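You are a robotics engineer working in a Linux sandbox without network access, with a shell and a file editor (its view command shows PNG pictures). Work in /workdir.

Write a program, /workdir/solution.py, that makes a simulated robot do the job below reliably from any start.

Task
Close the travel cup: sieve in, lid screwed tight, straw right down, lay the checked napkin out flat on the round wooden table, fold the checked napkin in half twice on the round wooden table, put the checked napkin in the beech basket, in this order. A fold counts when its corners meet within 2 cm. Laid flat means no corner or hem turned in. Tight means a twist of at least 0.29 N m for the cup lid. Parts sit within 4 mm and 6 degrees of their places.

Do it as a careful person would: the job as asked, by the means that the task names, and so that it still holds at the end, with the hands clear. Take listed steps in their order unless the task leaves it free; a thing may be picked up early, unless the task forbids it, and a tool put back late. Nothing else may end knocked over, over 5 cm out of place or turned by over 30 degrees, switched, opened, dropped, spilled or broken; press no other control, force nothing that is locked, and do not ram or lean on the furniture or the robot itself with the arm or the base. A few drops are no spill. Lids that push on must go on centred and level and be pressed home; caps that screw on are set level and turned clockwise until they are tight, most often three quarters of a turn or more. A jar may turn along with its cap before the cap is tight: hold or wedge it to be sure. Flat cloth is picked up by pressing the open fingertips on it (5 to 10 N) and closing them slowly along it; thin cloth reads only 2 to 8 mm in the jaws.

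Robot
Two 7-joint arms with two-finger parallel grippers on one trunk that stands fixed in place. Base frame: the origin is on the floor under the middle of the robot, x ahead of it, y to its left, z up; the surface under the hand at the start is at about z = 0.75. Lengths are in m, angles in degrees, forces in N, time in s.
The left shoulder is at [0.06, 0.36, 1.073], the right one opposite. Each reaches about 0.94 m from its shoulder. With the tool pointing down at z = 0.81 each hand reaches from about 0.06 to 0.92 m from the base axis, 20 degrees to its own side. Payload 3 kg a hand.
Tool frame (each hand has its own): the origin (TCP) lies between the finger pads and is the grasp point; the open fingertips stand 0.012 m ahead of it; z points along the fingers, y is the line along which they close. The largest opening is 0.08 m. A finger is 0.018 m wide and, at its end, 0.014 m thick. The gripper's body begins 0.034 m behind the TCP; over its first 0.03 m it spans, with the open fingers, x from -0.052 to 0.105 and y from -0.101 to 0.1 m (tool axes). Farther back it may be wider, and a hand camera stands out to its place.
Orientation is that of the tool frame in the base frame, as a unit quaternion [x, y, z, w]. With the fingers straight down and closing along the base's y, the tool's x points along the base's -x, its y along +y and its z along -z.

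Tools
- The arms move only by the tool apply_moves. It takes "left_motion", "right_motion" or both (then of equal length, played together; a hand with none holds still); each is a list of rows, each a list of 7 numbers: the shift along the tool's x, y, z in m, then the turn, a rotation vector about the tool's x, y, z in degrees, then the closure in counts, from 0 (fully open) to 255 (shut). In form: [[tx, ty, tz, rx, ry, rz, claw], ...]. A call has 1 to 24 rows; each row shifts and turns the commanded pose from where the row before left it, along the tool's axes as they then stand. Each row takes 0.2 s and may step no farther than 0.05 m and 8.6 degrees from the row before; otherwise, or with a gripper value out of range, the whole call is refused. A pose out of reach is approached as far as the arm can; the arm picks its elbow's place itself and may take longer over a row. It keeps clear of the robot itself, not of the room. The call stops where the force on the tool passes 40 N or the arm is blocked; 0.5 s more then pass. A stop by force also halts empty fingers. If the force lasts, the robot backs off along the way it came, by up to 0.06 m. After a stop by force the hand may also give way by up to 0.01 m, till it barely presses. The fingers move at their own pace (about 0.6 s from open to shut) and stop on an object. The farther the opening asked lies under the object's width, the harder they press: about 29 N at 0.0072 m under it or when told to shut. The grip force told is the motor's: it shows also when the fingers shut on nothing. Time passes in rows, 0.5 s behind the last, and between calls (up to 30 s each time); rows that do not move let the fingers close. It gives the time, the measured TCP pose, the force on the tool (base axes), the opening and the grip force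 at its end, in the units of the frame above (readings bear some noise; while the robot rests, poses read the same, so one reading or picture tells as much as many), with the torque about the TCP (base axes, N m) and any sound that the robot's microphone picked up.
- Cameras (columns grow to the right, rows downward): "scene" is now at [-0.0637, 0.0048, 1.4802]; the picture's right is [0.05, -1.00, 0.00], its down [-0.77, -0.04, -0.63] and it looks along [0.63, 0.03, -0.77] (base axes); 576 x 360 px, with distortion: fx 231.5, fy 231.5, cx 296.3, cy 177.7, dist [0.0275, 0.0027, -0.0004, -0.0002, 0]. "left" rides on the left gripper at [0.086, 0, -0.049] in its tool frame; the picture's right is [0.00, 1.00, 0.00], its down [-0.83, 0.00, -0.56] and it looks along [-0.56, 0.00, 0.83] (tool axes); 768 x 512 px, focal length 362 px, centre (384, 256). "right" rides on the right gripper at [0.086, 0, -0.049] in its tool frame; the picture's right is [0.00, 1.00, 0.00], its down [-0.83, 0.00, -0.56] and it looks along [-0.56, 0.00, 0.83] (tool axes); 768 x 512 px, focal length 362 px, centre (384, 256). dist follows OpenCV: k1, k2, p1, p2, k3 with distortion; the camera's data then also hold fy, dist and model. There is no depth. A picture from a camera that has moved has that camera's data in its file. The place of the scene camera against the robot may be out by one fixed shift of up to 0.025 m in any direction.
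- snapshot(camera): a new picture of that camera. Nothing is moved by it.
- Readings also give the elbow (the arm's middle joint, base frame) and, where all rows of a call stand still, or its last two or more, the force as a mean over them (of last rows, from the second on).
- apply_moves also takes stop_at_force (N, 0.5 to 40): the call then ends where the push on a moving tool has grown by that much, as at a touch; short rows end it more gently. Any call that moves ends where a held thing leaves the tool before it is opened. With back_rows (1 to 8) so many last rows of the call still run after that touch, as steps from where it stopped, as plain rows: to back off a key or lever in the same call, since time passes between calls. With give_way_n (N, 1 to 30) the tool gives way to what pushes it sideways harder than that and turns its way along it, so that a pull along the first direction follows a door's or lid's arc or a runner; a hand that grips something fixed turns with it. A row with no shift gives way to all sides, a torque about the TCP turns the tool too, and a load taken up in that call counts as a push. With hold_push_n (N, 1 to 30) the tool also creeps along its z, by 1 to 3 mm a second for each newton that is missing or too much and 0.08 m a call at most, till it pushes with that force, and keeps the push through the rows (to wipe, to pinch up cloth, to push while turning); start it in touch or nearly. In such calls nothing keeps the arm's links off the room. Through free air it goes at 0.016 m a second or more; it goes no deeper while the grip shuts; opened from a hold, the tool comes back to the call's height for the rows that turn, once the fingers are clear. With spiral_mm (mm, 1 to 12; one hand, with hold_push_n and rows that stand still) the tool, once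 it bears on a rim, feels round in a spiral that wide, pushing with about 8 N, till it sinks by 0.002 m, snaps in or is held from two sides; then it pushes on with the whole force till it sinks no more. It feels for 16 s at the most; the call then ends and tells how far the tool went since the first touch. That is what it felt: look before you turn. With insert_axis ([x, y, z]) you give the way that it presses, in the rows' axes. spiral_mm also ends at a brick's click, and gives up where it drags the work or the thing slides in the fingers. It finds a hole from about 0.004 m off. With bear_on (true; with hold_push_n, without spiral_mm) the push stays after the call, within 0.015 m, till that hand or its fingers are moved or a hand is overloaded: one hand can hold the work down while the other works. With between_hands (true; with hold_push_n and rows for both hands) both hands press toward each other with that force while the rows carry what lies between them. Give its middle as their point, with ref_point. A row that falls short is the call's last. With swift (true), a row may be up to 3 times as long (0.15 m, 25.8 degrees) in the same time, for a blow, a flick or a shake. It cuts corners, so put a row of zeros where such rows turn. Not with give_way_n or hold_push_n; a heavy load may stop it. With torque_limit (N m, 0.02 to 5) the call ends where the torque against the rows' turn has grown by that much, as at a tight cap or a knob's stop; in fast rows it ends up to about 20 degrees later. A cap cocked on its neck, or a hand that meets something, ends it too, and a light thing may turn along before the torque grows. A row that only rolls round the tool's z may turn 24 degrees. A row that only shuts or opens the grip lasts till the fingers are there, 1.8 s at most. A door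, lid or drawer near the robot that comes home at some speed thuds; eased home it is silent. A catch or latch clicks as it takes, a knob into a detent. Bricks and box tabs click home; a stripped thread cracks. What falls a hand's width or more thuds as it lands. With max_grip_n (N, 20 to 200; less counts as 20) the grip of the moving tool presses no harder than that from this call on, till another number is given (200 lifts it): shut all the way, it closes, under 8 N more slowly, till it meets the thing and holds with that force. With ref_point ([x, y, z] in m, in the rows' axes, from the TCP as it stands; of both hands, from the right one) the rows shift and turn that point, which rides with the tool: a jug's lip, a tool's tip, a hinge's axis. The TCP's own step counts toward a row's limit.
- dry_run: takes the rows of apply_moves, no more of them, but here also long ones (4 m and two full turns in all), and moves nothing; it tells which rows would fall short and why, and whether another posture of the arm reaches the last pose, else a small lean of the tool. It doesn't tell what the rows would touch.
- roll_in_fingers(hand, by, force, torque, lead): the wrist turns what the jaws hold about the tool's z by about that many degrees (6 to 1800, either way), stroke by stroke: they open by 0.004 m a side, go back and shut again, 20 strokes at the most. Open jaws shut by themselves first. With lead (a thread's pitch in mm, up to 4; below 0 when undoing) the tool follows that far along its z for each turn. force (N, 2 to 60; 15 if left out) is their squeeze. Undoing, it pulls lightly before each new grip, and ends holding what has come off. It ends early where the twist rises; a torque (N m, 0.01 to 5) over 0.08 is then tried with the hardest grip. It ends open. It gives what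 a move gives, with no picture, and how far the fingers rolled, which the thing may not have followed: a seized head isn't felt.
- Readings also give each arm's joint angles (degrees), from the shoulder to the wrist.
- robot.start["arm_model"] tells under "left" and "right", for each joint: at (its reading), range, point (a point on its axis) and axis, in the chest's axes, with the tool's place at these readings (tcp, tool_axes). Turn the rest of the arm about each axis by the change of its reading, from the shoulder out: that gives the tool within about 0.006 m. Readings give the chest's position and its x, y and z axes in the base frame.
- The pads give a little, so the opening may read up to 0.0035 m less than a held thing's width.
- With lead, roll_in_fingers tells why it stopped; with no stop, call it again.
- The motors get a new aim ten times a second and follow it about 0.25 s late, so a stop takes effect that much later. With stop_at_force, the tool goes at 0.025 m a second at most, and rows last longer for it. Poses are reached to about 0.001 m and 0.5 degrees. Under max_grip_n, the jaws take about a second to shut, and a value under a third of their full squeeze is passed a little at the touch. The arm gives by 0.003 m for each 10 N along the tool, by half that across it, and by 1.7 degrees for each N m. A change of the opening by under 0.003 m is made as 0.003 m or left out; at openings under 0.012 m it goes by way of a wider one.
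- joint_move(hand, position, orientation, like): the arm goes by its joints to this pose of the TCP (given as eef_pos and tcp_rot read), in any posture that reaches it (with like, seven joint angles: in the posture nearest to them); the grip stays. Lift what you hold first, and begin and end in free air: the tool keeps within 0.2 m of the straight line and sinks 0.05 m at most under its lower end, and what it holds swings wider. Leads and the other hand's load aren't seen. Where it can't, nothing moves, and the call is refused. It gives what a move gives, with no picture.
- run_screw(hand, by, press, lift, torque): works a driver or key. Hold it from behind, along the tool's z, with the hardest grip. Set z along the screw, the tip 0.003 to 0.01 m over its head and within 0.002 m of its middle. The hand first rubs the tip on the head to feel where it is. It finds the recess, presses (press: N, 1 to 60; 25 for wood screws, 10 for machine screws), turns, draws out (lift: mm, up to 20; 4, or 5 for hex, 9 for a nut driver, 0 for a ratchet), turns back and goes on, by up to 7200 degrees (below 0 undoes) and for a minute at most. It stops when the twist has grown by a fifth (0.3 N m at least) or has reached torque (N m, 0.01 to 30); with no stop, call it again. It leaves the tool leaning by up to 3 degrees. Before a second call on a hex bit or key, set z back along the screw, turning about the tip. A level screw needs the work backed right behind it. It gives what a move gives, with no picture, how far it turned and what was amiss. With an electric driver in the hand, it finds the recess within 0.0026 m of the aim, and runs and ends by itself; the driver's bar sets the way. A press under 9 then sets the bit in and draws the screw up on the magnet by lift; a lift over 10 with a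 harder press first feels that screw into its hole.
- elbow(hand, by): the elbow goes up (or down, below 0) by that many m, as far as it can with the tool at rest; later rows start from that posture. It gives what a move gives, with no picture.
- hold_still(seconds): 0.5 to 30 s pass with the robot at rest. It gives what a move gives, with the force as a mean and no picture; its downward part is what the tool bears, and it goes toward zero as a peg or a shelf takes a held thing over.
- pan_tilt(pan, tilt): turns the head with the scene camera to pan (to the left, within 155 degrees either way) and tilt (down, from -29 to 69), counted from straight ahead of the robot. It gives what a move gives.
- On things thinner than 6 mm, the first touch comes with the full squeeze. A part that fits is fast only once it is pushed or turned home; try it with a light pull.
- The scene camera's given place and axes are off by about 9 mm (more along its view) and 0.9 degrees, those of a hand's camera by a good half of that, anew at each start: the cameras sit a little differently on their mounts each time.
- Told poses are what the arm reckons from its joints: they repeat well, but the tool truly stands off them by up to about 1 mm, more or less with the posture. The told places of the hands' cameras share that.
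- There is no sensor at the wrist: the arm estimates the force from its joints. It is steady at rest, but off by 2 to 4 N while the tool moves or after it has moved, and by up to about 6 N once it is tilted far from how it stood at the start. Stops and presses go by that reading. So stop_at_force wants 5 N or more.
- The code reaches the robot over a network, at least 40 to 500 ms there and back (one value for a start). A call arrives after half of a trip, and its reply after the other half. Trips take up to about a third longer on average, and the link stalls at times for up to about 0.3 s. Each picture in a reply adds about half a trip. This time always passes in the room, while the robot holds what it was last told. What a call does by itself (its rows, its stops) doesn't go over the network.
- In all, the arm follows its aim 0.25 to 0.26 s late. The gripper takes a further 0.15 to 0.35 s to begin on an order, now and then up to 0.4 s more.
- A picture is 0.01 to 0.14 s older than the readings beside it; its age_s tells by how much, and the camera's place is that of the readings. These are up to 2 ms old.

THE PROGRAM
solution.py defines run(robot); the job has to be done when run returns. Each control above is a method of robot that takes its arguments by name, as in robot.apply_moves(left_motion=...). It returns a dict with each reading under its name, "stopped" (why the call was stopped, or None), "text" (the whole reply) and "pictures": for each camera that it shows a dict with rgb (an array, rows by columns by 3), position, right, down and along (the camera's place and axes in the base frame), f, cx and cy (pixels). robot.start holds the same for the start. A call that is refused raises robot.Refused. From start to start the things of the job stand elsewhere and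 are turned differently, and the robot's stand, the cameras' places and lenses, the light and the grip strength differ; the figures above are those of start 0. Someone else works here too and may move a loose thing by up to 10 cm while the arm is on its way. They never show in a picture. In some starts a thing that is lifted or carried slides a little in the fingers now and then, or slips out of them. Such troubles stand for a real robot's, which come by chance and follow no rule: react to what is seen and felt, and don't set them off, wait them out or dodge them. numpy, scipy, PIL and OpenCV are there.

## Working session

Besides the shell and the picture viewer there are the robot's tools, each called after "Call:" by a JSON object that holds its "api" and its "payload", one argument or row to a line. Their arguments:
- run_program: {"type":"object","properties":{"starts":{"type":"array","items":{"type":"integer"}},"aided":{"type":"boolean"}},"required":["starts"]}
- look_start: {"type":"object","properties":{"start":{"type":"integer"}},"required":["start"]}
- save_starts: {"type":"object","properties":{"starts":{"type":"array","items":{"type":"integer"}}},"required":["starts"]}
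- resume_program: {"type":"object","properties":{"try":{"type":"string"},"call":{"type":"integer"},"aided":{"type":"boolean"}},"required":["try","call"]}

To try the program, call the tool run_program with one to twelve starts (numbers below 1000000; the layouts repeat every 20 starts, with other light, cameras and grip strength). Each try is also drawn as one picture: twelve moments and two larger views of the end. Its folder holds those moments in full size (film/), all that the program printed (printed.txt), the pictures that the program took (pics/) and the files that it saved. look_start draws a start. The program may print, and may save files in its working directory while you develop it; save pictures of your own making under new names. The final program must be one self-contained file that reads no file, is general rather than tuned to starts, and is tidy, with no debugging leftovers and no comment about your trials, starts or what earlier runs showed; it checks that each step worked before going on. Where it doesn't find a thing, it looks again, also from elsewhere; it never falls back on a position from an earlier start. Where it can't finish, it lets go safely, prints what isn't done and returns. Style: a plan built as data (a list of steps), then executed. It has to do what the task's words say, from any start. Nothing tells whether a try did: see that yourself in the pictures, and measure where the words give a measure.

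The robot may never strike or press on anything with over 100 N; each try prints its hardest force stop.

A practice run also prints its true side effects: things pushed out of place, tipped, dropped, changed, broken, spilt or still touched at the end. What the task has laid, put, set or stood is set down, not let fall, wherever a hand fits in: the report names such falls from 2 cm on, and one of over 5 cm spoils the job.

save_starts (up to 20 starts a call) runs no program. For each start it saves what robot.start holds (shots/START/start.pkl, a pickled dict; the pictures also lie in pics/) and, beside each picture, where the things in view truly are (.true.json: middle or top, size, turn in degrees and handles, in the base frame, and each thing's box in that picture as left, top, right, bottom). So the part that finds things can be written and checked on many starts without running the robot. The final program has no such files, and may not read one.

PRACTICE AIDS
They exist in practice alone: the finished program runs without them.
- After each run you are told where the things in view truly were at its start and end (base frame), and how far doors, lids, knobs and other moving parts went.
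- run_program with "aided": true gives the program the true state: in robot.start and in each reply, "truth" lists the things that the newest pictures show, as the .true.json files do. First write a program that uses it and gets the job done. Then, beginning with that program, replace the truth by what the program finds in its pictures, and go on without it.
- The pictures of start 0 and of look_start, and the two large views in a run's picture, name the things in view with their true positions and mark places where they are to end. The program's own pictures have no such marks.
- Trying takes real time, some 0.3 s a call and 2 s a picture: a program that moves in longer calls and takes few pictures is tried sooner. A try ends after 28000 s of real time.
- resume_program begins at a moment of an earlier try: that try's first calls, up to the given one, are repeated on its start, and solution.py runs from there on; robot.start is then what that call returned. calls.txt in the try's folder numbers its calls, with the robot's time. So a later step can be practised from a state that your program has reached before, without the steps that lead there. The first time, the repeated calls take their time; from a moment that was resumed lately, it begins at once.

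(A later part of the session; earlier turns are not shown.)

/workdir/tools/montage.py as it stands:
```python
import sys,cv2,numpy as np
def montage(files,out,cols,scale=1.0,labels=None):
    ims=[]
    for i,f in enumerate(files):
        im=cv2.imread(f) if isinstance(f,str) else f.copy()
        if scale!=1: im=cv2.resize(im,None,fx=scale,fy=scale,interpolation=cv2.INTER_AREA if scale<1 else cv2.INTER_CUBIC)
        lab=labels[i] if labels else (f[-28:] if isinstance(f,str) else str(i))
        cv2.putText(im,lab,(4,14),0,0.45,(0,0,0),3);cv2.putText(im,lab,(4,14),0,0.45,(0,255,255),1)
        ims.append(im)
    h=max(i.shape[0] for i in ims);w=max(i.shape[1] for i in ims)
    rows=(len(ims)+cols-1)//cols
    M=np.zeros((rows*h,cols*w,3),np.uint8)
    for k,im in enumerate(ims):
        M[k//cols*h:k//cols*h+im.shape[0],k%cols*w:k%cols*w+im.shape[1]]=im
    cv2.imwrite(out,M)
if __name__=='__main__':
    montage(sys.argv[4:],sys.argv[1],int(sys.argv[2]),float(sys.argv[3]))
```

```bash
cd /workdir; cat > tools/base0.py <<'E'
import time
import numpy as np, cv2
from scipy.spatial.transform import Rotation as Rot, Slerp
np.set_printoptions(precision=4,suppress=True,linewidth=150)
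DOWN=np.diag([-1.,1.,-1.])
def rz(a): return Rot.from_euler('z',a,degrees=True).as_matrix()
def ry(a): return Rot.from_euler('y',a,degrees=True).as_matrix()
def rx(a): return Rot.from_euler('x',a,degrees=True).as_matrix()
def down(yaw=0): return rz(yaw)@DOWN
class Bot:
    def __init__(s,robot):
        s.r=robot; s.last=robot.start
        s.claw={h:int(round(255*(1-min(0.08,robot.start[h+'_width'])/0.08))) if robot.start[h+'_grasp_force']<3 else 255 for h in('left','right')}
    def pose(s,h): return np.array(s.last[h+'_eef_pos']),Rot.from_quat(s.last[h+'_tcp_rot']).as_matrix()
    def rows(s,h,way,step=0.04,turn=8):
        p,R=s.pose(h); out=[]
        for w in way:
            q,Q=w[0],w[1]; q=p if q is None else np.array(q,float); Q=R if Q is None else Q
            c=w[2] if len(w)>2 and w[2] is not None else s.claw[h]
            rv=Rot.from_matrix(R.T@Q).as_rotvec(degrees=True)
            n=max(1,int(np.ceil(np.linalg.norm(q-p)/step)),int(np.ceil(np.linalg.norm(rv)/turn)),w[3] if len(w)>3 else 1)
            d=(q-p)/n; c0=s.claw[h]
            for i in range(n):
                out.append([*map(float,R.T@d),*map(float,rv/n),int(round(c0+(c-c0)*(i+1)/n))])
                R=R@Rot.from_rotvec(rv/n,degrees=True).as_matrix()
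            p=q; s.claw[h]=c
        return out
    def go(s,h,way,step=0.04,turn=8,**kw):
        rows=s.rows(h,way,step,turn)
        for i in range(0,len(rows),24):
            t=time.time()
            s.last=s.r.apply_moves(**{h+'_motion':rows[i:i+24]},**kw)
            s.show(h,t)
            if s.last['stopped']: break
        return s.last
    def both(s,wl,wr,step=0.04,turn=8,**kw):
        a=s.rows('left',wl,step,turn); b=s.rows('right',wr,step,turn)
        n=max(len(a),len(b))
        a+=[[0]*6+[s.claw['left']]]*(n-len(a)); b+=[[0]*6+[s.claw['right']]]*(n-len(b))
        for i in range(0,n,24):
            t=time.time()
            s.last=s.r.apply_moves(left_motion=a[i:i+24],right_motion=b[i:i+24],**kw)
            s.show('left',t); s.show('right',t)
            if s.last['stopped']: break
    def show(s,h,t):
        L=s.last
        print(f"t={L['time']:.1f} real={time.time()-t:.1f} {h} p={L[h+'_eef_pos']} F={L[h+'_force']} T={L[h+'_ft_torque']} w={L[h+'_width']} g={L[h+'_grasp_force']} q={L[h+'_joint angles']} stop={L['stopped']} pics={list(L.get('pictures',{}))}")
    def snap(s,c):
        t=time.time(); r=s.r.snapshot(camera=c); print('snap',c,round(time.time()-t,1)); return r['pictures'][c]
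def look(target,dist,az,el):
    """tool pose whose camera looks at target; az = heading of the view, el = depression"""
    R=rz(az)@ry(-(90-el)+34.2)@DOWN
    al=R@np.array([-0.5623,0,0.827])
    return np.array(target)-dist*al-R@np.array([0.086,0,-0.049]),R
E
cat tools/base0.py > solution.py; cat >> solution.py <<'E'
def run(robot):
    b=Bot(robot)
    print(robot.start.get('truth'))
    b.go('right',[([0.66,-0.10,1.02],down(0))])
    print(b.last['text']); print(list(b.last))
    b.snap('right')
    b.go('right',[([0.71,-0.15,0.90],down(0))]); b.snap('right')
    b.go('right',[([0.74,-0.18,0.86],down(90))]); b.snap('right')
    b.go('right',[([0.72,-0.22,0.80],down(90))]); b.snap('right')
    b.go('right',[([0.68,-0.25,1.0],down(0))]);
    b.go('right',[([0.62,-0.14,0.95],down(0))]); b.snap('right')
    b.go('right',[([0.58,-0.07,0.93],down(0))]); b.snap('right')
    b.go('right',[([0.55,-0.07,0.93],down(0))]);
    b.go('right',[([0.51,-0.08,0.82],rz(0)@ry(-30)@DOWN)]); b.snap('right')
    b.go('right',[([0.5,-0.2,1.0],down(0))]);
    b.go('right',[look([0.55,-0.39,0.75],0.25,0,80)]); b.snap('right')
    b.go('right',[look([0.55,-0.39,0.75],0.25,0,50)]); b.snap('right')
    b.go('right',[look([0.65,-0.65,0.75],0.3,0,70)]); b.snap('right')
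    b.snap('scene')
E
```

```text
(no output)
```

Call:
{"api": "run_program", "payload": {
  "starts": [0],
  "aided": true
}}

```text
start 0: the program ran to its end; ended at 22 s after 24 calls; force stops 2, the hardest at 51 N; side effects: none; picture: runs/002_start0/film.png
truly, at the start (base frame, m): travel cup middle [0.611, -0.141, 0.814], turned -90.0 degrees; pip sieve middle [0.708, -0.143, 0.773], turned -90.0 degrees; drinking straw middle [0.711, -0.056, 0.849], turned -90.0 degrees; cup lid middle [0.611, -0.054, 0.774], turned -90.0 degrees; checked napkin middle [0.548, -0.379, 0.767], its own corners [[0.65, -0.32, 0.752], [0.642, -0.41, 0.751], [0.563, -0.534, 0.751], [0.457, -0.339, 0.752]], 32% lying open; round wooden table top [0.833, -0.381, 0.75], turned -90.0 degrees; beech basket inside top [0.651, -0.656, 0.755], turned -90.0 degrees; cup tray middle [0.656, -0.101, 0.772], turned -90.0 degrees
truly, at the end (base frame, m): travel cup middle [0.572, -0.202, 0.814], turned -85.0 degrees; pip sieve middle [0.669, -0.195, 0.773], turned -85.0 degrees; drinking straw middle [0.66, -0.111, 0.849], turned -64.0 degrees; cup lid middle [0.564, -0.115, 0.774], turned -85.0 degrees; checked napkin middle [0.548, -0.379, 0.767], its own corners [[0.65, -0.32, 0.752], [0.642, -0.41, 0.751], [0.563, -0.534, 0.751], [0.457, -0.339, 0.752]], 32% lying open; round wooden table top [0.833, -0.381, 0.75], turned -90.0 degrees; beech basket inside top [0.651, -0.656, 0.755], turned -90.0 degrees; beech basket middle [0.651, -0.656, 0.77], turned -90.0 degrees
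]
snap right 1.5
t=3.4 real=1.8 right p=[0.7122, -0.1491, 0.9065] F=[-1.1, -0.3, 13.4] T=[0.99, -0.01, 0.12] w=0.08 g=0.0 q=[7.9, 34.3, 11.3, 95.3, -6.3, 50.1, 21.2] stop=None pics=[]
snap right 1.1
t=5.5 real=5.1 right p=[0.7294, -0.1596, 0.9014] F=[0.2, -1.1, 3.7] T=[0.32, 0.42, -0.02] w=0.08 g=0.1 q=[-0.6, 39.5, 20.0, 88.8, -9.2, 55.3, -22.9] stop=stopped in row 8 (right hand): the force on the tool passed its limit at 42 N (the readings are from after the stop); the commanded pose is now the measured one pics=[]
snap right 2.0
t=6.7 real=2.8 right p=[0.7309, -0.1684, 0.8979] F=[0.0, -0.9, 6.3] T=[0.47, 0.56, 0.06] w=0.08 g=0.0 q=[-3.7, 40.7, 22.6, 88.1, -9.2, 56.3, -35.8] stop=stopped in row 3 (right hand): the force on the tool passed its limit at 51 N (the readings are from after the stop); the commanded pose is now the measured one pics=[]
snap right 1.3
t=8.7 real=3.5 right p=[0.6788, -0.2499, 0.9999] F=[-0.7, -0.2, -0.7] T=[-0.09, 0.05, 0.01] w=0.08 g=0.0 q=[-1.0, 17.7, 12.2, 106.2, -5.2, 56.1, 13.7] stop=None pics=[]
t=10.1 real=2.2 right p=[0.6194, -0.1403, 0.9495] F=[-0.7, -0.3, 0.3] T=[0.03, -0.04, 0.06] w=0.08 g=0.1 q=[6.8, 17.5, 15.5, 115.0, -6.8, 47.9, 25.8] stop=None pics=[]
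snap right 1.1
t=11.3 real=1.6 right p=[0.5794, -0.0696, 0.9304] F=[-0.3, -1.3, -0.6] T=[0.25, -0.1, 0.13] w=0.08 g=0.1 q=[12.3, 18.7, 17.6, 116.7, -7.6, 45.5, 34.1] stop=None pics=[]
snap right 1.4
t=12.2 real=0.9 right p=[0.5512, -0.0709, 0.93] F=[0.0, 1.0, 0.6] T=[-0.09, 0.18, 0.06] w=0.08 g=0.0 q=[12.7, 15.1, 18.2, 122.0, -6.7, 44.1, 35.4] stop=None pics=[]
t=14.3 real=2.8 right p=[0.5091, -0.0783, 0.8206] F=[-0.7, 0.8, -3.5] T=[-0.24, -0.14, -0.04] w=0.08 g=0.1 q=[76.7, 33.8, -50.6, 133.1, -78.3, -8.2, 117.0] stop=None pics=[]
snap right 1.2
t=16.5 real=2.5 right p=[0.4997, -0.2007, 1.0002] F=[-0.4, -1.1, 0.6] T=[0.01, 0.04, -0.08] w=0.08 g=0.0 q=[24.8, -8.3, -4.9, 139.4, -0.8, 48.9, 20.6] stop=None pics=[]
t=18.3 real=3.1 right p=[0.566, -0.3903, 0.9176] F=[-0.5, -1.9, 0.6] T=[0.09, -0.07, -0.21] w=0.08 g=0.0 q=[11.6, 18.6, -15.4, 115.7, 3.4, 70.2, -6.2] stop=None pics=[]
snap right 1.1
t=19.9 real=1.8 right p=[0.4794, -0.3901, 0.9012] F=[-0.6, 0.1, -0.3] T=[0.08, 0.01, -0.03] w=0.08 g=0.0 q=[11.9, -5.1, -16.6, 156.1, -3.4, 23.1, -1.6] stop=None pics=[]
snap right 1.1
t=22.2 real=2.5 right p=[0.6196, -0.6504, 0.9628] F=[-0.3, -1.3, 0.5] T=[0.09, 0.03, -0.1] w=0.08 g=0.0 q=[-4.0, 30.3, -26.2, 93.7, 6.7, 71.6, -31.4] stop=None pics=[]
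snap right 1.5
snap scene 0.8
```

```bash
cd /workdir; ls runs runs/002_start0 runs/002_start0/*/; head -c 3500 runs/002_start0/printed.txt; cat runs/002_start0/calls.txt | cut -c1-200 | head -8; python3 tools/montage.py tmp/a.png 2 1 $(ls runs/002_start0/pics/*right.png | sed -n 2,7p); python3 tools/montage.py tmp/b.png 2 1 $(ls runs/002_start0/pics/*right.png | sed -n 8,11p)
```

```text
runs:
002_start0

runs/002_start0:
calls.txt
film
film.png
pics
printed.txt
solution.py

runs/002_start0/film/:
00_0s.png
01_6s.png
02_6s.png
03_11s.png
04_11s.png
05_17s.png
06_17s.png
07_22s.png
08_22s.png
09_22s.png
10_22s.png
11_22s.png

runs/002_start0/pics/:
000_left.json
000_left.png
000_right.json
000_right.png
000_scene.json
000_scene.png
002_right.json
002_right.png
004_right.json
004_right.png
007_right.json
007_right.png
009_right.json
009_right.png
012_right.json
012_right.png
015_right.json
015_right.png
018_right.json
018_right.png
022_right.json
022_right.png
024_right.json
024_right.png
027_right.json
027_right.png
028_scene.json
028_scene.png
[{'name': 'travel cup', 'centre': [0.611, -0.141, 0.814], 'size': [0.054, 0.053, 0.12], 'yaw': -90.0, 'tilt': 0, 'foot_top_z': [0.754, 0.874]}, {'name': 'pip sieve', 'centre': [0.708, -0.143, 0.773], 'size': [0.054, 0.054, 0.039], 'yaw': -90.0, 'tilt': 0, 'foot_top_z': [0.754, 0.793]}, {'name': 'drinking straw', 'centre': [0.711, -0.056, 0.849], 'size': [0.008, 0.008, 0.19], 'yaw': -90.0, 'tilt': 0, 'foot_top_z': [0.754, 0.944]}, {'name': 'cup lid', 'centre': [0.611, -0.054, 0.774], 'size': [0.061, 0.061, 0.04], 'yaw': -90.0, 'tilt': 0, 'foot_top_z': [0.754, 0.794]}, {'name': 'checked napkin', 'centre': [0.548, -0.379, 0.767], 'corners': [[0.65, -0.32, 0.752], [0.589, -0.266, 0.764], [0.416, -0.409, 0.751], [0.563, -0.534, 0.751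]], 'top_z': 0.801, 'own_corners': [[0.65, -0.32, 0.752], [0.642, -0.41, 0.751], [0.563, -0.534, 0.751], [0.457, -0.339, 0.752]], 'lies_open': 0.32}, {'name': 'round wooden table', 'top': [0.833, -0.381, 0.75], 'size': [0.96, 0.96], 'yaw': -90.0}, {'name': 'beech basket inside', 'top': [0.651, -0.656, 0.755], 'size': [0.22, 0.22], 'yaw': -90.0}, {'name': 'cup tray', 'centre': [0.656, -0.101, 0.772], 'size': [0.18, 0.2, 0.044], 'yaw': -90.0, 'tilt': 0, 'foot_top_z': [0.75, 0.794]}]
t=2.0 real=2.0 right p=[0.6599, -0.0998, 1.0201] F=[-0.4, -0.5, -1.0] T=[-0.04, -0.01, -0.09] w=0.08 g=0.0 q=[11.5, 21.5, 13.7, 97.5, -5.7, 61.8, 27.1] stop=None pics=[]
time: 2.0
left_eef_pos: [0.5545, 0.2016, 1.1]
left_tcp_rot: [0.0, 1.0, 0.0, 0.0]
left_force: [-0.7, 0.2, -0.1]
left_ft_torque: [0.01, -0.13, -0.06]
left_width: 0.08
left_grasp_force: 0.0
left_joint angles: [11.0, -6.0, 6.5, 121.2, 0.8, 64.7, 17.2]
left_elbow: [0.1061, 0.3421, 1.3961]
right_eef_pos: [0.6599, -0.0998, 1.0201]
right_tcp_rot: [0.0, 1.0, -0.001, -0.001]
right_force: [-0.4, -0.5, -1.0]
right_ft_torque: [-0.04, -0.01, -0.09]
right_width: 0.08
right_grasp_force: 0.0
right_joint angles: [11.5, 21.5, 13.7, 97.5, -5.7, 61.8, 27.1]
right_elbow: [0.243, -0.3029, 1.338]
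right joints allow a turn about the tool's z of: [100.0, -260.0]
chest position: [-0.0004, -0.0, 1.073]
chest axes: [[1.0, 0.0001, 0.0003], [-0.0001, 1.0, 0.0002], [-0.0003, -0.0002, 1.0]]
head pan, tilt: [2.7, 50.6]
['stopped', 'text', 'time', 'left_eef_pos', 'left_tcp_rot', 'left_force', 'left_ft_torque', 'left_width', 'left_grasp_force', 'left_joint angles', 'left_elbow', 'right_eef_pos', 'right_tcp_rot', 'right_force', 'right_ft_torque', 'right_width', 'right_grasp_force', 'right_joint angles', 'right_elbow', "right joints allow a turn about the tool's z of", 'chest position', 'chest axes', 'head pan, tilt', 'truth', 'pictures']
snap right 1.5
t=3.4 real=1.8 right p=[0.7122, -0.1491, 0.9065] F=[-1.1, -0.3, 13.4] T=[0.99, -0.01, 0.12] w=0.08 g=0.0 q=[7.9, 34.3, 11.3, 95.3, -6.3, 50.1, 21.2] stop=None pics=[]
snap right 1.1
t=5.5 real=5.1 right p=[0.7294, -0.1596, 0.9014] F=[0.2, -1.1, 3.7] T=[0.32, 0.42, -0.02] w=0.08 g=0.1 q=[-0.6, 39.5, 20.0, 88.8, -9.2, 55.3, -22.9] stop=stopped in row 8 (right hand): the force on the tool passed its limit at 42 N (the readings are from after the stop); the commanded pose is now the measured one pics=[]
snap right 2.0
t=6.7 real=2.8 right p=[0.7309, -0.1684, 0.8979] F=[0.0, -0.9, 6.3] T=[0.47, 0.56, 0.06] w=0.08 g=0.0 q=[-3.7, 40.7, 22.6, 88.1, -9.2, 56.3, -35.8] stop=stopped in row 3 (right hand): the force on the tool passed its limit at 51 N (the readings are from after the stop); the commanded pose is now the measured one pics=[]
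snap right 1.3
t=8.7 real=3.1 2.0 s apply_moves
2 2.0 s snapshot
3 3.4 s apply_moves
4 3.5 s snapshot
5 5.5 s apply_moves
6 5.6 s snapshot
7 6.7 s apply_moves
8 6.8 s snapshot
```

View /workdir/tmp/a.png

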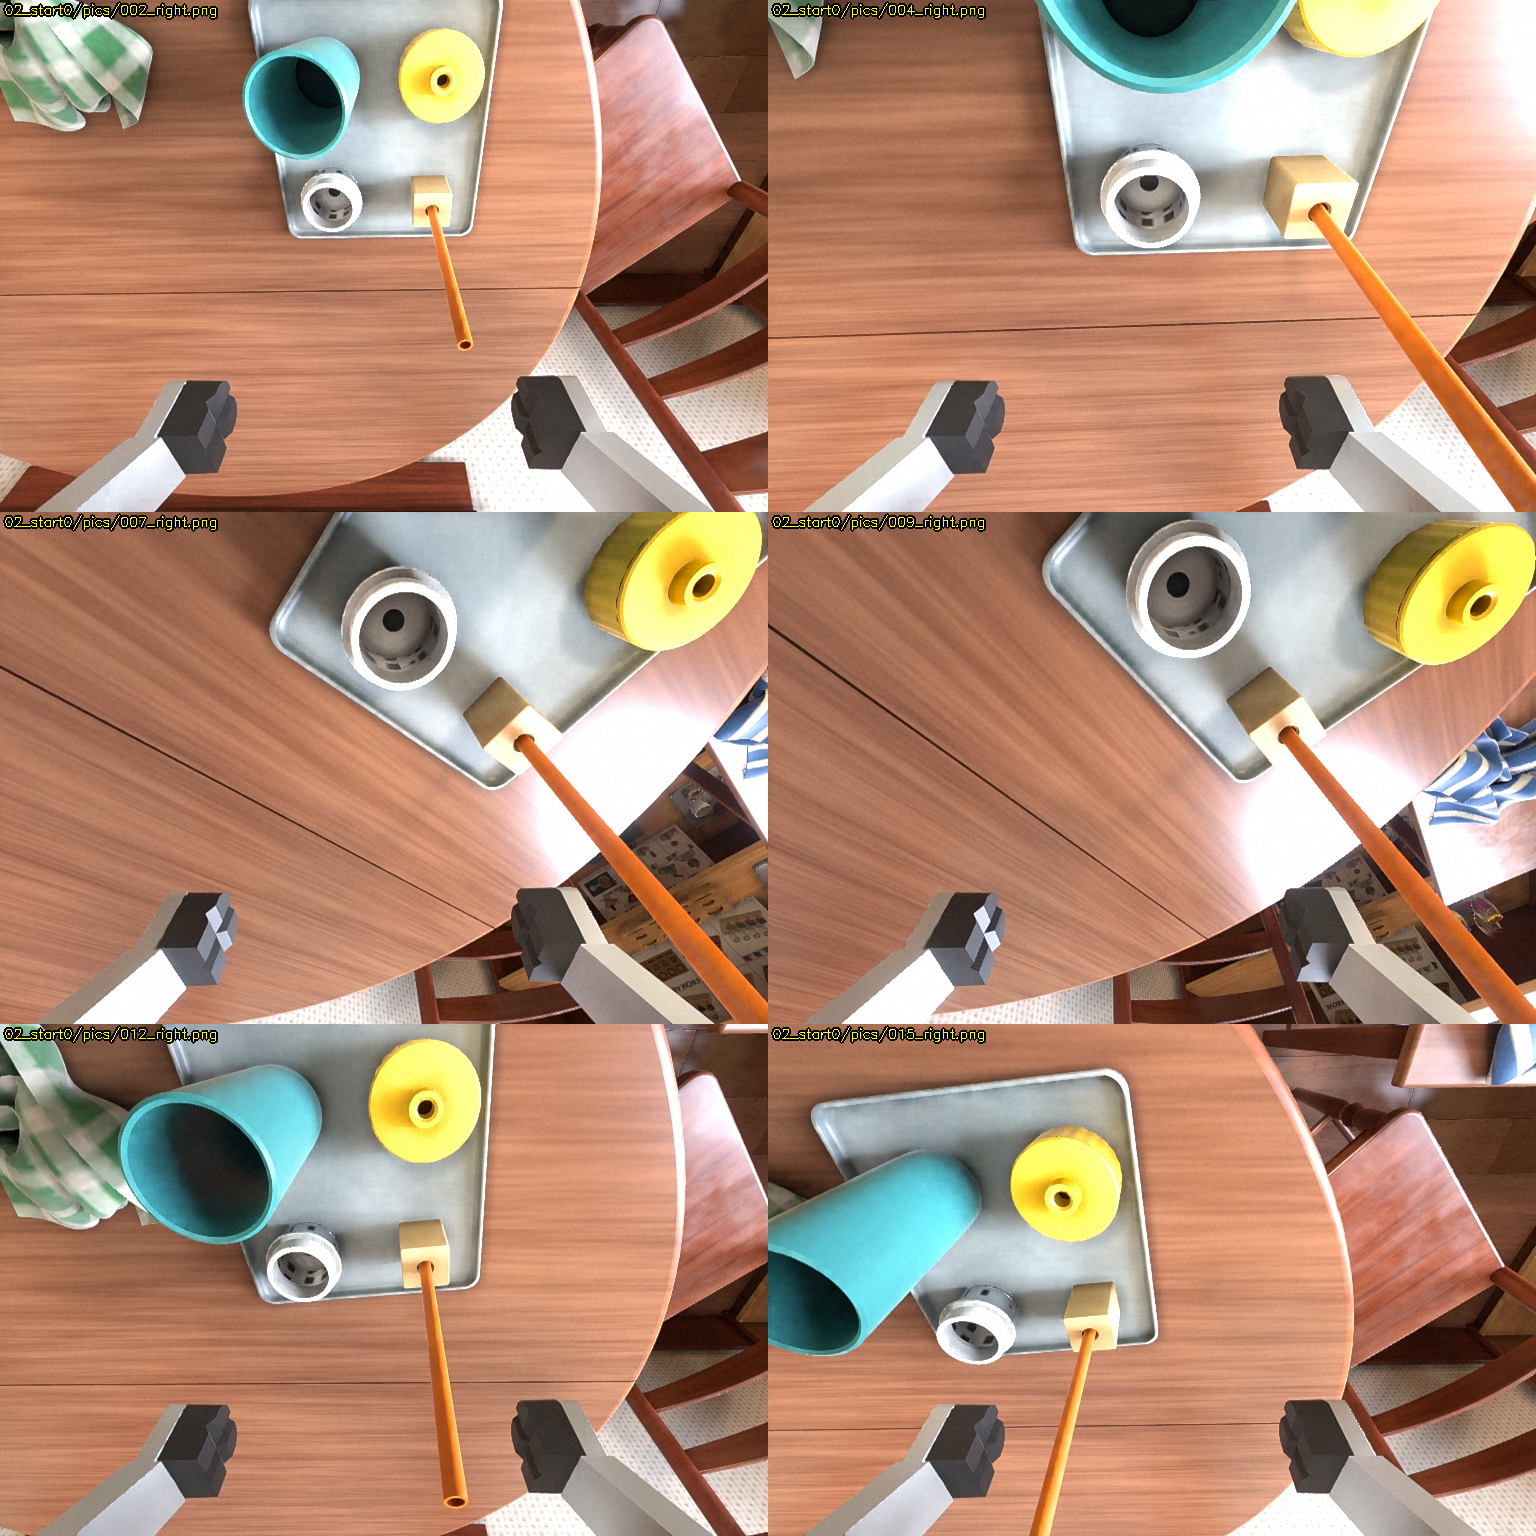

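View /workdir/tmp/b.png

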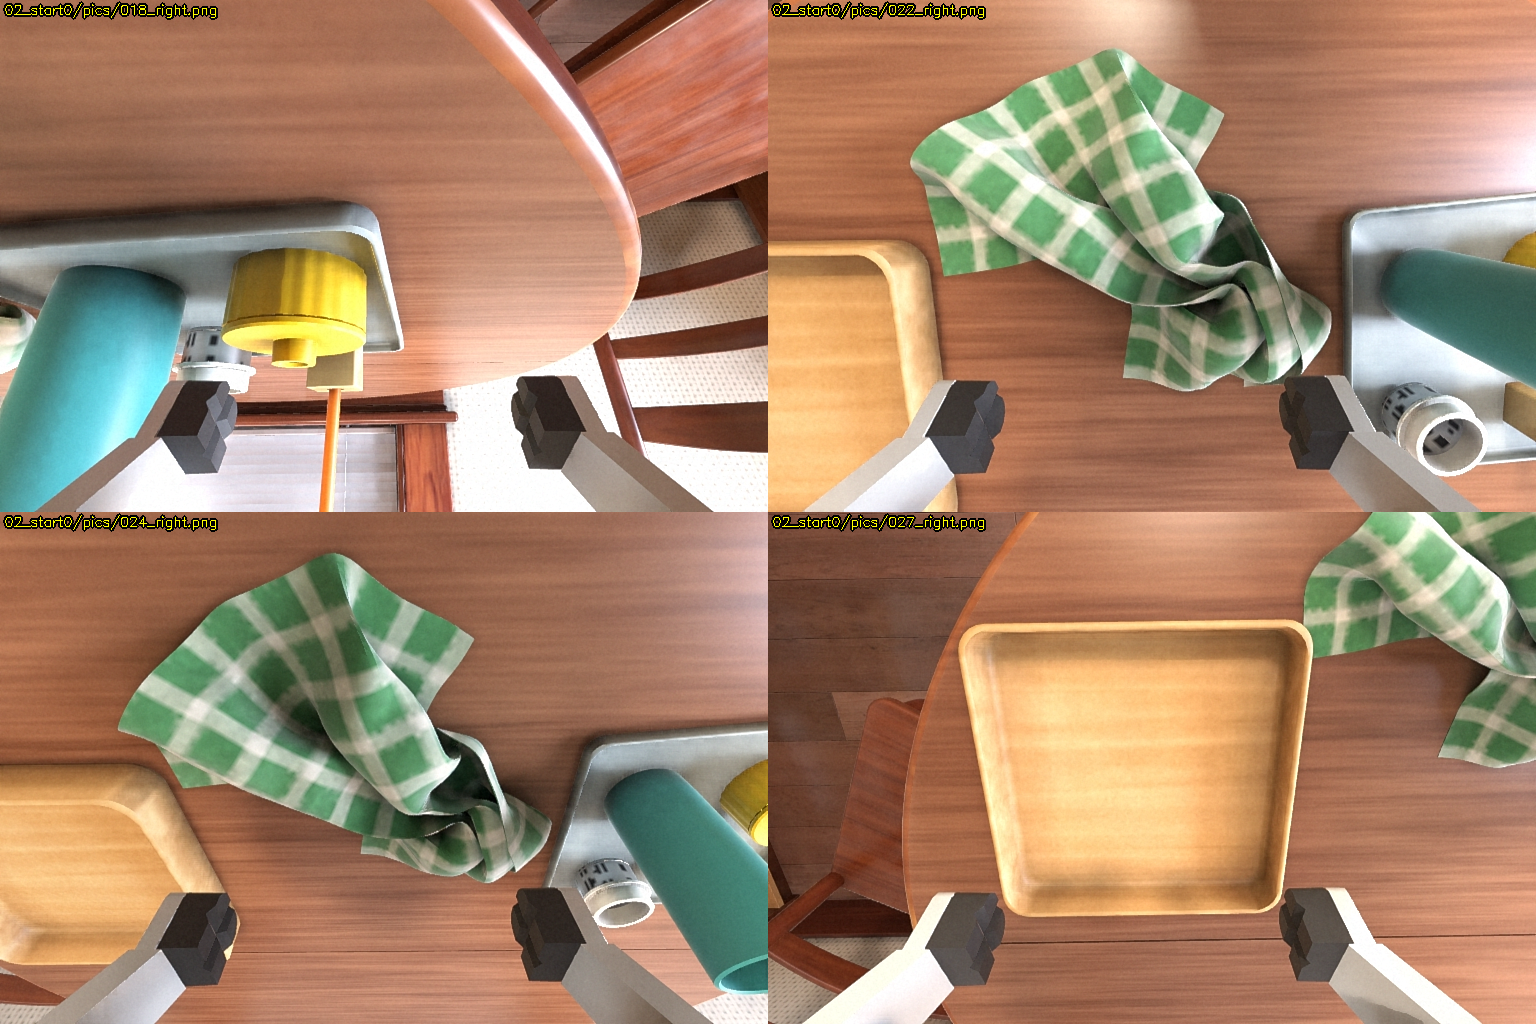

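```bash
cd /workdir; python3 -c "
import cv2,sys
sys.path.insert(0,'tools')
from montage import montage
P='runs/002_start0/pics/'
a=cv2.imread(P+'018_right.png')[240:420,160:400]
b=cv2.imread(P+'022_right.png')[332:512,528:768]
c=cv2.imread(P+'024_right.png')[300:480,528:768]
d=cv2.imread(P+'007_right.png')[30:210,280:520]
montage([a,b,c,d],'tmp/a.png',2,3)
"
```

```text
(no output)
```

View /workdir/tmp/a.png

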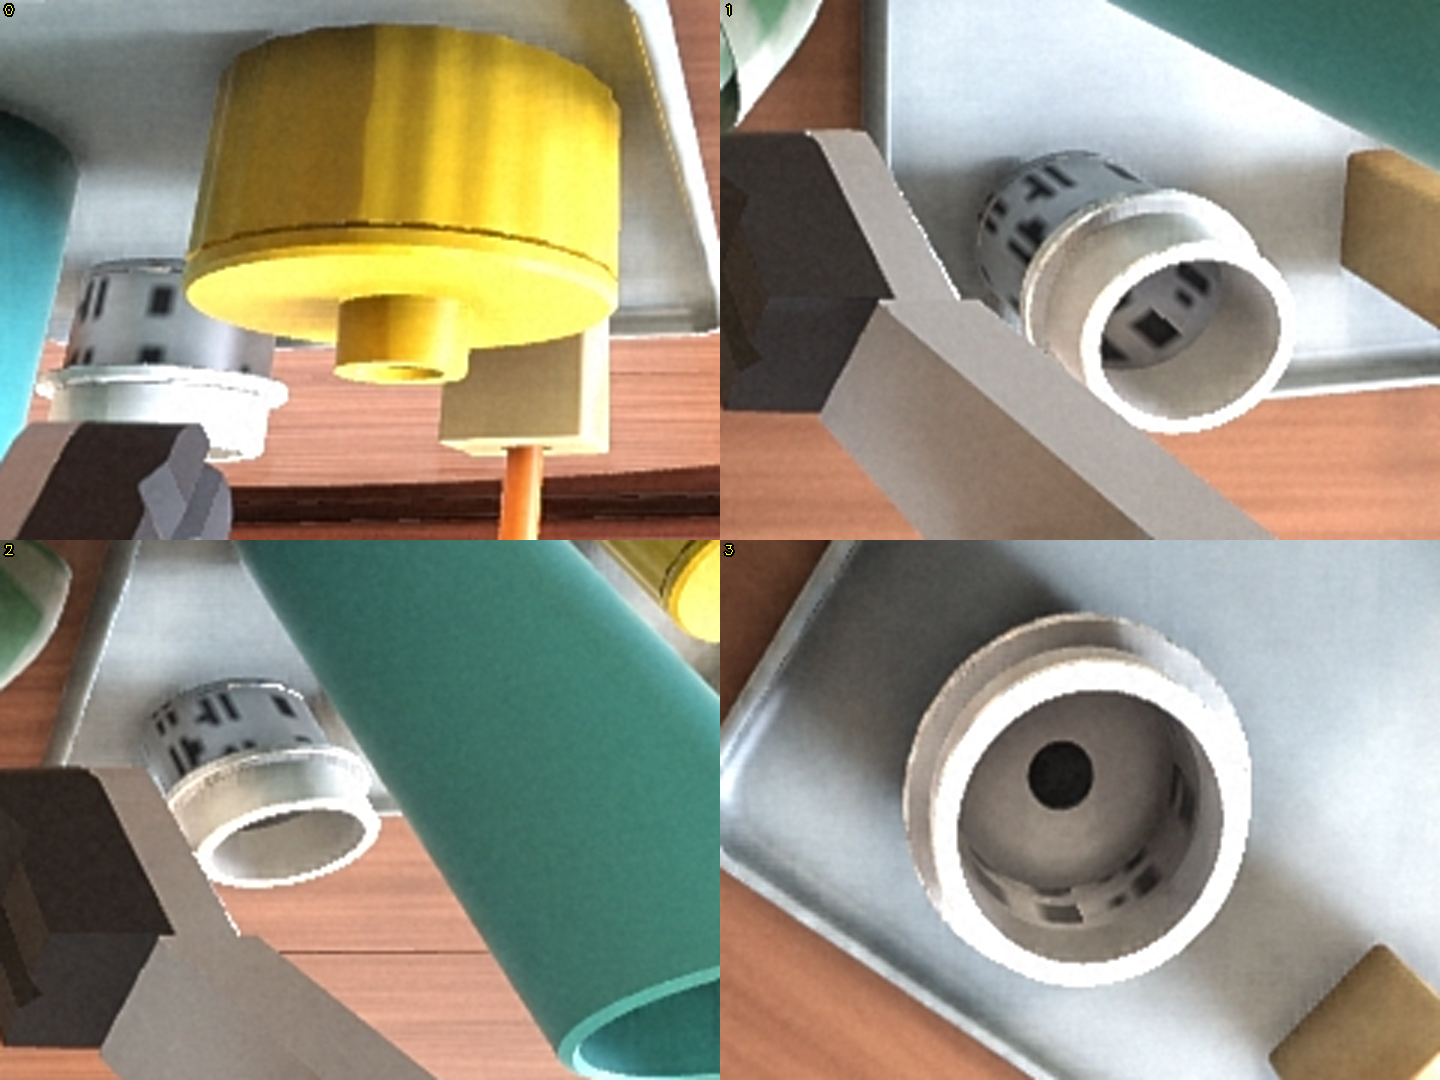

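View /workdir/runs/002_start0/film.png

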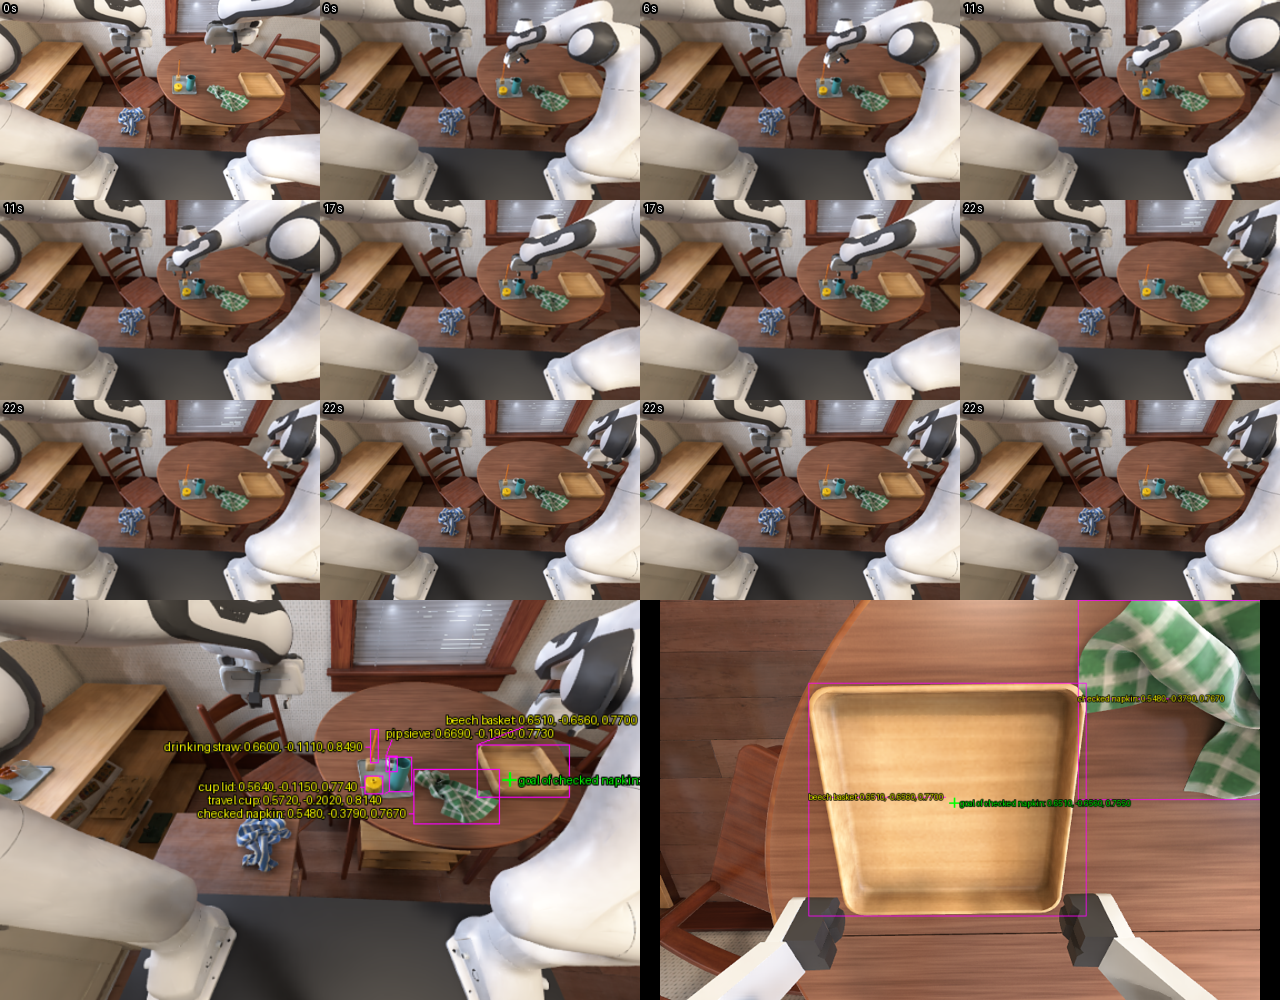

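```bash
cd /workdir; cat >> tools/base0.py <<'E'
def nap(b,cam='scene'):
    t=time.time(); r=b.r.snapshot(camera=cam)
    for x in r.get('truth',[]):
        if x['name']=='checked napkin':
            print('NAP',cam,x['own_corners'],x['lies_open'],x['top_z'],'real',round(time.time()-t,1)); return np.array(x['own_corners'])
def claw(w): return int(round(255*(1-w/0.08)))
def pinch(b,h,xy,R,w=0.04,push=6,z=0.75):
    b.go(h,[([xy[0],xy[1],z+0.05],R,claw(w))])
    b.go(h,[([xy[0],xy[1],z+0.022],R)])
    b.go(h,[([xy[0],xy[1],z+0.005],R)],step=0.004,stop_at_force=5)
    b.go(h,[(None,None,None,3),(None,None,255,8),(None,None,255,2)],hold_push_n=push)
E
cat tools/base0.py > solution.py; cat >> solution.py <<'E'
def run(robot):
    b=Bot(robot)
    b.both([look([0.5,-0.35,0.95],0.45,-80,20)],[([0.47,-0.35,0.95],down(0))])
    c=nap(b,'right')
    pinch(b,'right',[0.462,-0.36],down(20))
    nap(b,'right')
    b.go('right',[([0.48,-0.36,0.85],None)],step=0.02)
    nap(b,'right'); nap(b,'left')
    b.go('right',[([0.5,-0.36,1.0],None)],step=0.02)
    nap(b,'left')
    b.go('right',[([0.5,-0.36,1.25],None)],step=0.02)
    nap(b,'left'); nap(b,'right')
    b.last=robot.hold_still(seconds=2)
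    nap(b,'left'); nap(b,'scene')
E
```

```text
(no output)
```

Call:
{"api": "run_program", "payload": {
  "starts": [0],
  "aided": true
}}

```text
start 0: the program ran to its end; ended at 22 s after 18 calls; force stops 0; side effects: picnic napkin is still touched; picture: runs/003_start0/film.png
truly, at the start (base frame, m): travel cup middle [0.611, -0.141, 0.814], turned -90.0 degrees; pip sieve middle [0.708, -0.143, 0.773], turned -90.0 degrees; drinking straw middle [0.711, -0.056, 0.849], turned -90.0 degrees; cup lid middle [0.611, -0.054, 0.774], turned -90.0 degrees; checked napkin middle [0.548, -0.379, 0.767], its own corners [[0.65, -0.32, 0.752], [0.642, -0.41, 0.751], [0.563, -0.534, 0.751], [0.457, -0.339, 0.752]], 32% lying open; round wooden table top [0.833, -0.381, 0.75], turned -90.0 degrees; beech basket inside top [0.651, -0.656, 0.755], turned -90.0 degrees; cup tray middle [0.656, -0.101, 0.772], turned -90.0 degrees
truly, at the end (base frame, m): travel cup middle [0.611, -0.141, 0.814], turned -90.0 degrees; pip sieve middle [0.708, -0.143, 0.773], turned -90.0 degrees; drinking straw middle [0.711, -0.056, 0.849], turned -90.0 degrees; cup lid middle [0.611, -0.054, 0.774], turned -90.0 degrees; checked napkin middle [0.499, -0.361, 1.024], its own corners [[0.515, -0.277, 0.962], [0.496, -0.356, 0.803], [0.498, -0.416, 0.96], [0.499, -0.352, 1.229]], 13% lying open; round wooden table top [0.833, -0.381, 0.75], turned -90.0 degrees; beech basket inside top [0.651, -0.656, 0.755], turned -90.0 degrees; cup tray middle [0.656, -0.101, 0.772], turned -90.0 degrees
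 stop=None pics=[]
NAP right [[0.65, -0.32, 0.752], [0.642, -0.41, 0.751], [0.563, -0.534, 0.751], [0.457, -0.339, 0.752]] 0.32 0.801 real 1.6
t=4.3 real=3.2 right p=[0.4623, -0.3604, 0.7998] F=[0.3, -0.4, 0.0] T=[-0.01, 0.1, 0.08] w=0.0398 g=0.1 q=[-0.4, 12.6, 0.3, 154.7, -0.1, 12.8, -20.1] stop=None pics=[]
t=5.0 real=4.0 right p=[0.462, -0.3596, 0.7725] F=[-1.2, -0.4, 1.0] T=[-0.02, -0.04, 0.0] w=0.0398 g=0.1 q=[-0.3, 18.2, 0.3, 153.4, -0.1, 8.4, -19.9] stop=None pics=[]
t=6.5 real=9.9 right p=[0.4627, -0.3609, 0.7643] F=[1.3, 0.2, 0.1] T=[-0.18, 0.25, 0.08] w=0.0398 g=0.0 q=[-0.3, 19.9, 0.1, 153.0, -0.3, 7.1, -19.9] stop=stopped in row 4 (right hand): the force on the tool changed by as much as was asked; the commanded pose now lies on the row's line, as far along as the tool got pics=[]
t=11.6 real=37.7 right p=[0.4628, -0.3604, 0.7639] F=[-1.3, -0.4, 6.6] T=[0.02, -0.01, 0.08] w=0.0018 g=29.0 q=[0.7, 20.0, -0.7, 152.9, -0.6, 7.0, -19.2] stop=None pics=[]
NAP right [[0.65, -0.32, 0.751], [0.642, -0.41, 0.751], [0.563, -0.534, 0.751], [0.461, -0.349, 0.75]] 0.33 0.802 real 2.5
t=13.2 real=13.0 right p=[0.4789, -0.3599, 0.8479] F=[-1.6, 0.3, -0.6] T=[-0.12, -0.09, 0.02] w=0.0018 g=29.3 q=[0.5, 5.2, -0.5, 152.8, -0.6, 22.2, -19.3] stop=None pics=[]
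NAP right [[0.651, -0.318, 0.751], [0.65, -0.407, 0.751], [0.561, -0.535, 0.751], [0.479, -0.351, 0.828]] 0.31 0.847 real 1.8
NAP left [[0.651, -0.318, 0.751], [0.65, -0.407, 0.751], [0.561, -0.535, 0.751], [0.479, -0.351, 0.828]] 0.31 0.847 real 3.1
t=15.6 real=16.7 right p=[0.4993, -0.3607, 1.0004] F=[0.8, -0.2, -0.7] T=[-0.12, 0.14, -0.15] w=0.0018 g=29.5 q=[0.5, -13.2, -0.5, 144.6, -0.5, 48.5, -19.6] stop=None pics=[]
NAP left [[0.648, -0.308, 0.751], [0.651, -0.406, 0.751], [0.45, -0.528, 0.752], [0.499, -0.352, 0.98]] 0.25 0.999 real 1.8
t=18.8 real=17.6 right p=[0.4989, -0.3608, 1.2492] F=[-1.1, 0.5, 0.6] T=[-0.18, -0.04, -0.05] w=0.0018 g=29.2 q=[0.6, -21.3, -0.5, 114.8, -0.4, 86.4, -19.7] stop=None pics=[]
NAP left [[0.505, -0.277, 0.964], [0.486, -0.356, 0.802], [0.518, -0.415, 0.963], [0.499, -0.352, 1.229]] 0.12 1.248 real 2.5
NAP right [[0.507, -0.274, 0.965], [0.486, -0.353, 0.802], [0.518, -0.413, 0.963], [0.499, -0.352, 1.229]] 0.12 1.248 real 2.6
NAP left [[0.517, -0.276, 0.962], [0.495, -0.354, 0.803], [0.501, -0.414, 0.96], [0.499, -0.352, 1.229]] 0.13 1.248 real 1.8
NAP scene [[0.516, -0.277, 0.962], [0.496, -0.355, 0.803], [0.499, -0.415, 0.96], [0.499, -0.352, 1.229]] 0.13 1.248 real 1.5
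```

```bash
cd /workdir; R=$(ls -d runs/* | tail -1); python3 tools/montage.py tmp/a.png 3 0.66 $(ls $R/pics/*.png | tail -n +4)
```

```text
(no output)
```

View /workdir/tmp/a.png

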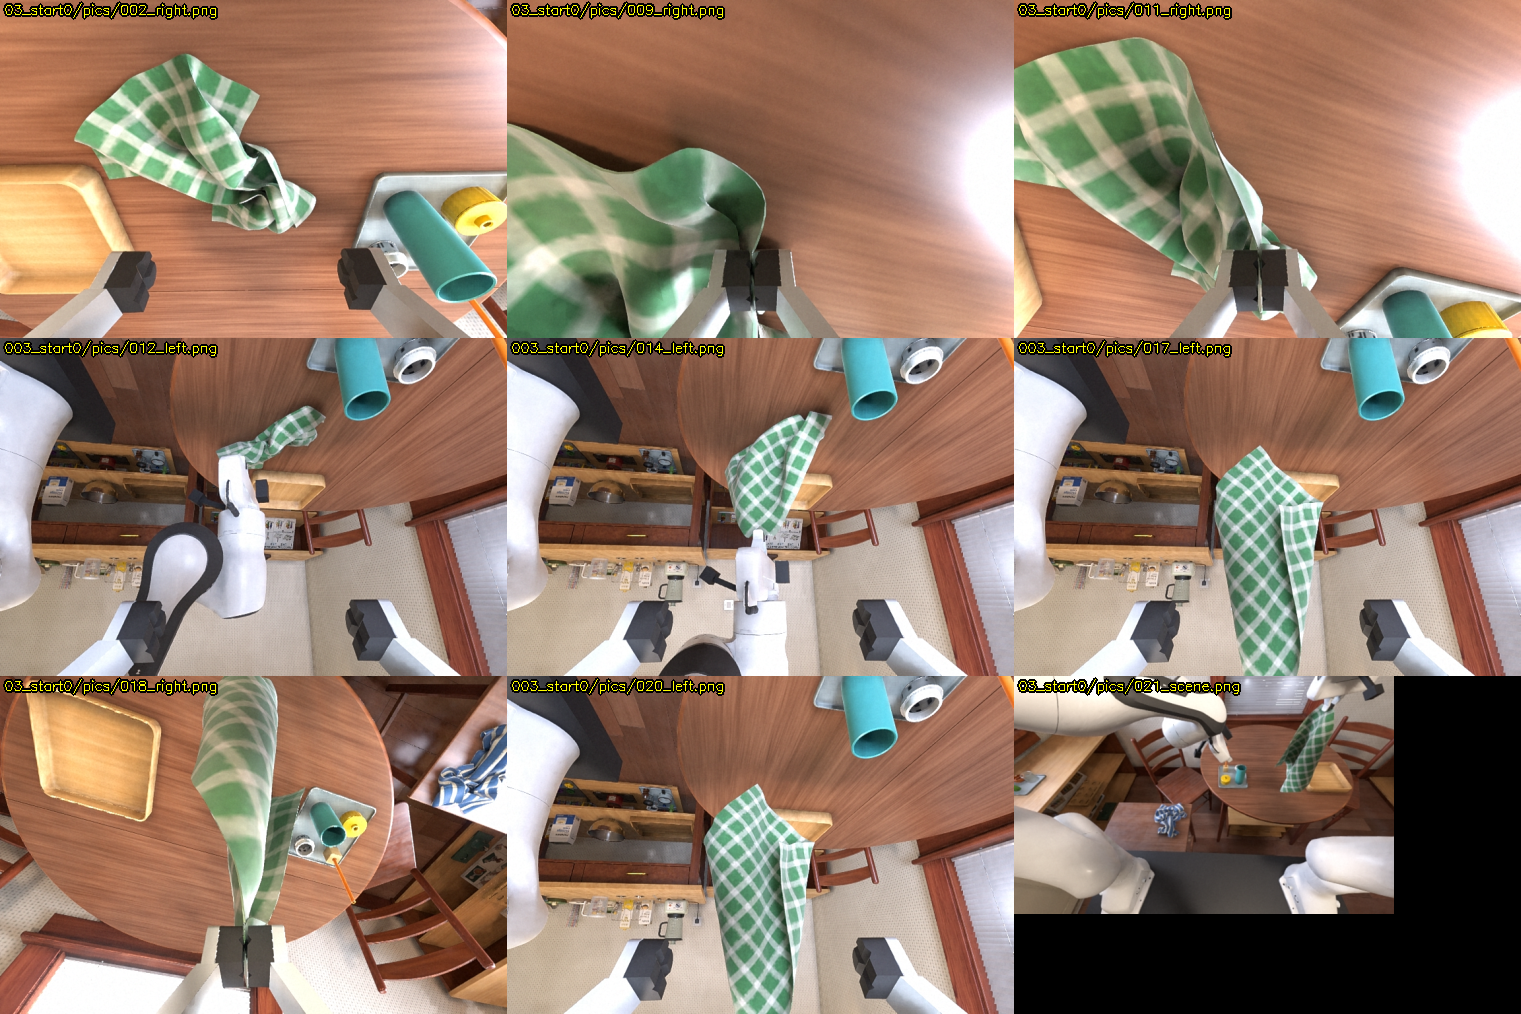

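```bash
cd /workdir; cat > tools/vis.py <<'E'
import json,cv2,numpy as np,glob,os,sys
sys.path.insert(0,os.path.dirname(__file__))
from montage import montage
np.set_printoptions(precision=4,suppress=True,linewidth=160)
def load(f):
    d=json.load(open(f.replace('.png','.json')))
    d={k:(np.array(v) if isinstance(v,list) else v) for k,v in d.items()}
    d['rgb']=cv2.imread(f)[:,:,::-1].copy(); return d
def project(c,P):
    D=np.asarray(P,float)-c['position']; z=D@c['along']; x=D@c['right']/z; y=D@c['down']/z
    if 'dist' in c:
        k1,k2,p1,p2,k3=c['dist']; r=x*x+y*y; g=1+k1*r+k2*r*r+k3*r**3
        x,y=x*g+2*p1*x*y+p2*(r+2*x*x),y*g+p1*(r+2*y*y)+2*p2*x*y
    return np.stack([c['cx']+c['f']*x,c['cy']+c.get('fy',c['f'])*y],-1)
def ortho(c,x0=0.3,x1=0.85,y0=-0.8,y1=0.0,z=0.75,res=0.001,grid=True):
    X,Y=np.meshgrid(np.arange(x1,x0,-res),np.arange(y1,y0,-res),indexing='ij')
    P=np.stack([X,Y,np.full_like(X,z)],-1)
    uv=project(c,P).astype(np.float32)-0.5
    uv[((P-c['position'])@c['along'])<0.01]=-9
    im=cv2.remap(c['rgb'][:,:,::-1].copy(),uv[...,0],uv[...,1],cv2.INTER_LINEAR)
    if grid:
        for x in np.arange(np.ceil(x0/0.05)*0.05,x1,0.05):
            r=int(round((x1-x)/res)); cv2.putText(im,f'{x:.2f}',(2,r),0,0.35,(255,255,0),1)
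            for y in np.arange(np.ceil(y0/0.05)*0.05,y1,0.05):
                cc=int(round((y1-y)/res)); cv2.drawMarker(im,(cc,r),(255,255,0),cv2.MARKER_CROSS,5)
                cv2.putText(im,f'{y:.2f}',(cc-16,im.shape[0]-4),0,0.33,(255,255,0),1)
    return im
def lastrun(k=1): return sorted(glob.glob('/workdir/runs/*'))[-k]
E
python3 -c "
import sys; sys.path.insert(0,'tools')
from vis import *
montage([ortho(load('shots/0/pics/000_right.png'),res=0.0006)],'tmp/a.png',1)
"
```

```text
(no output)
```

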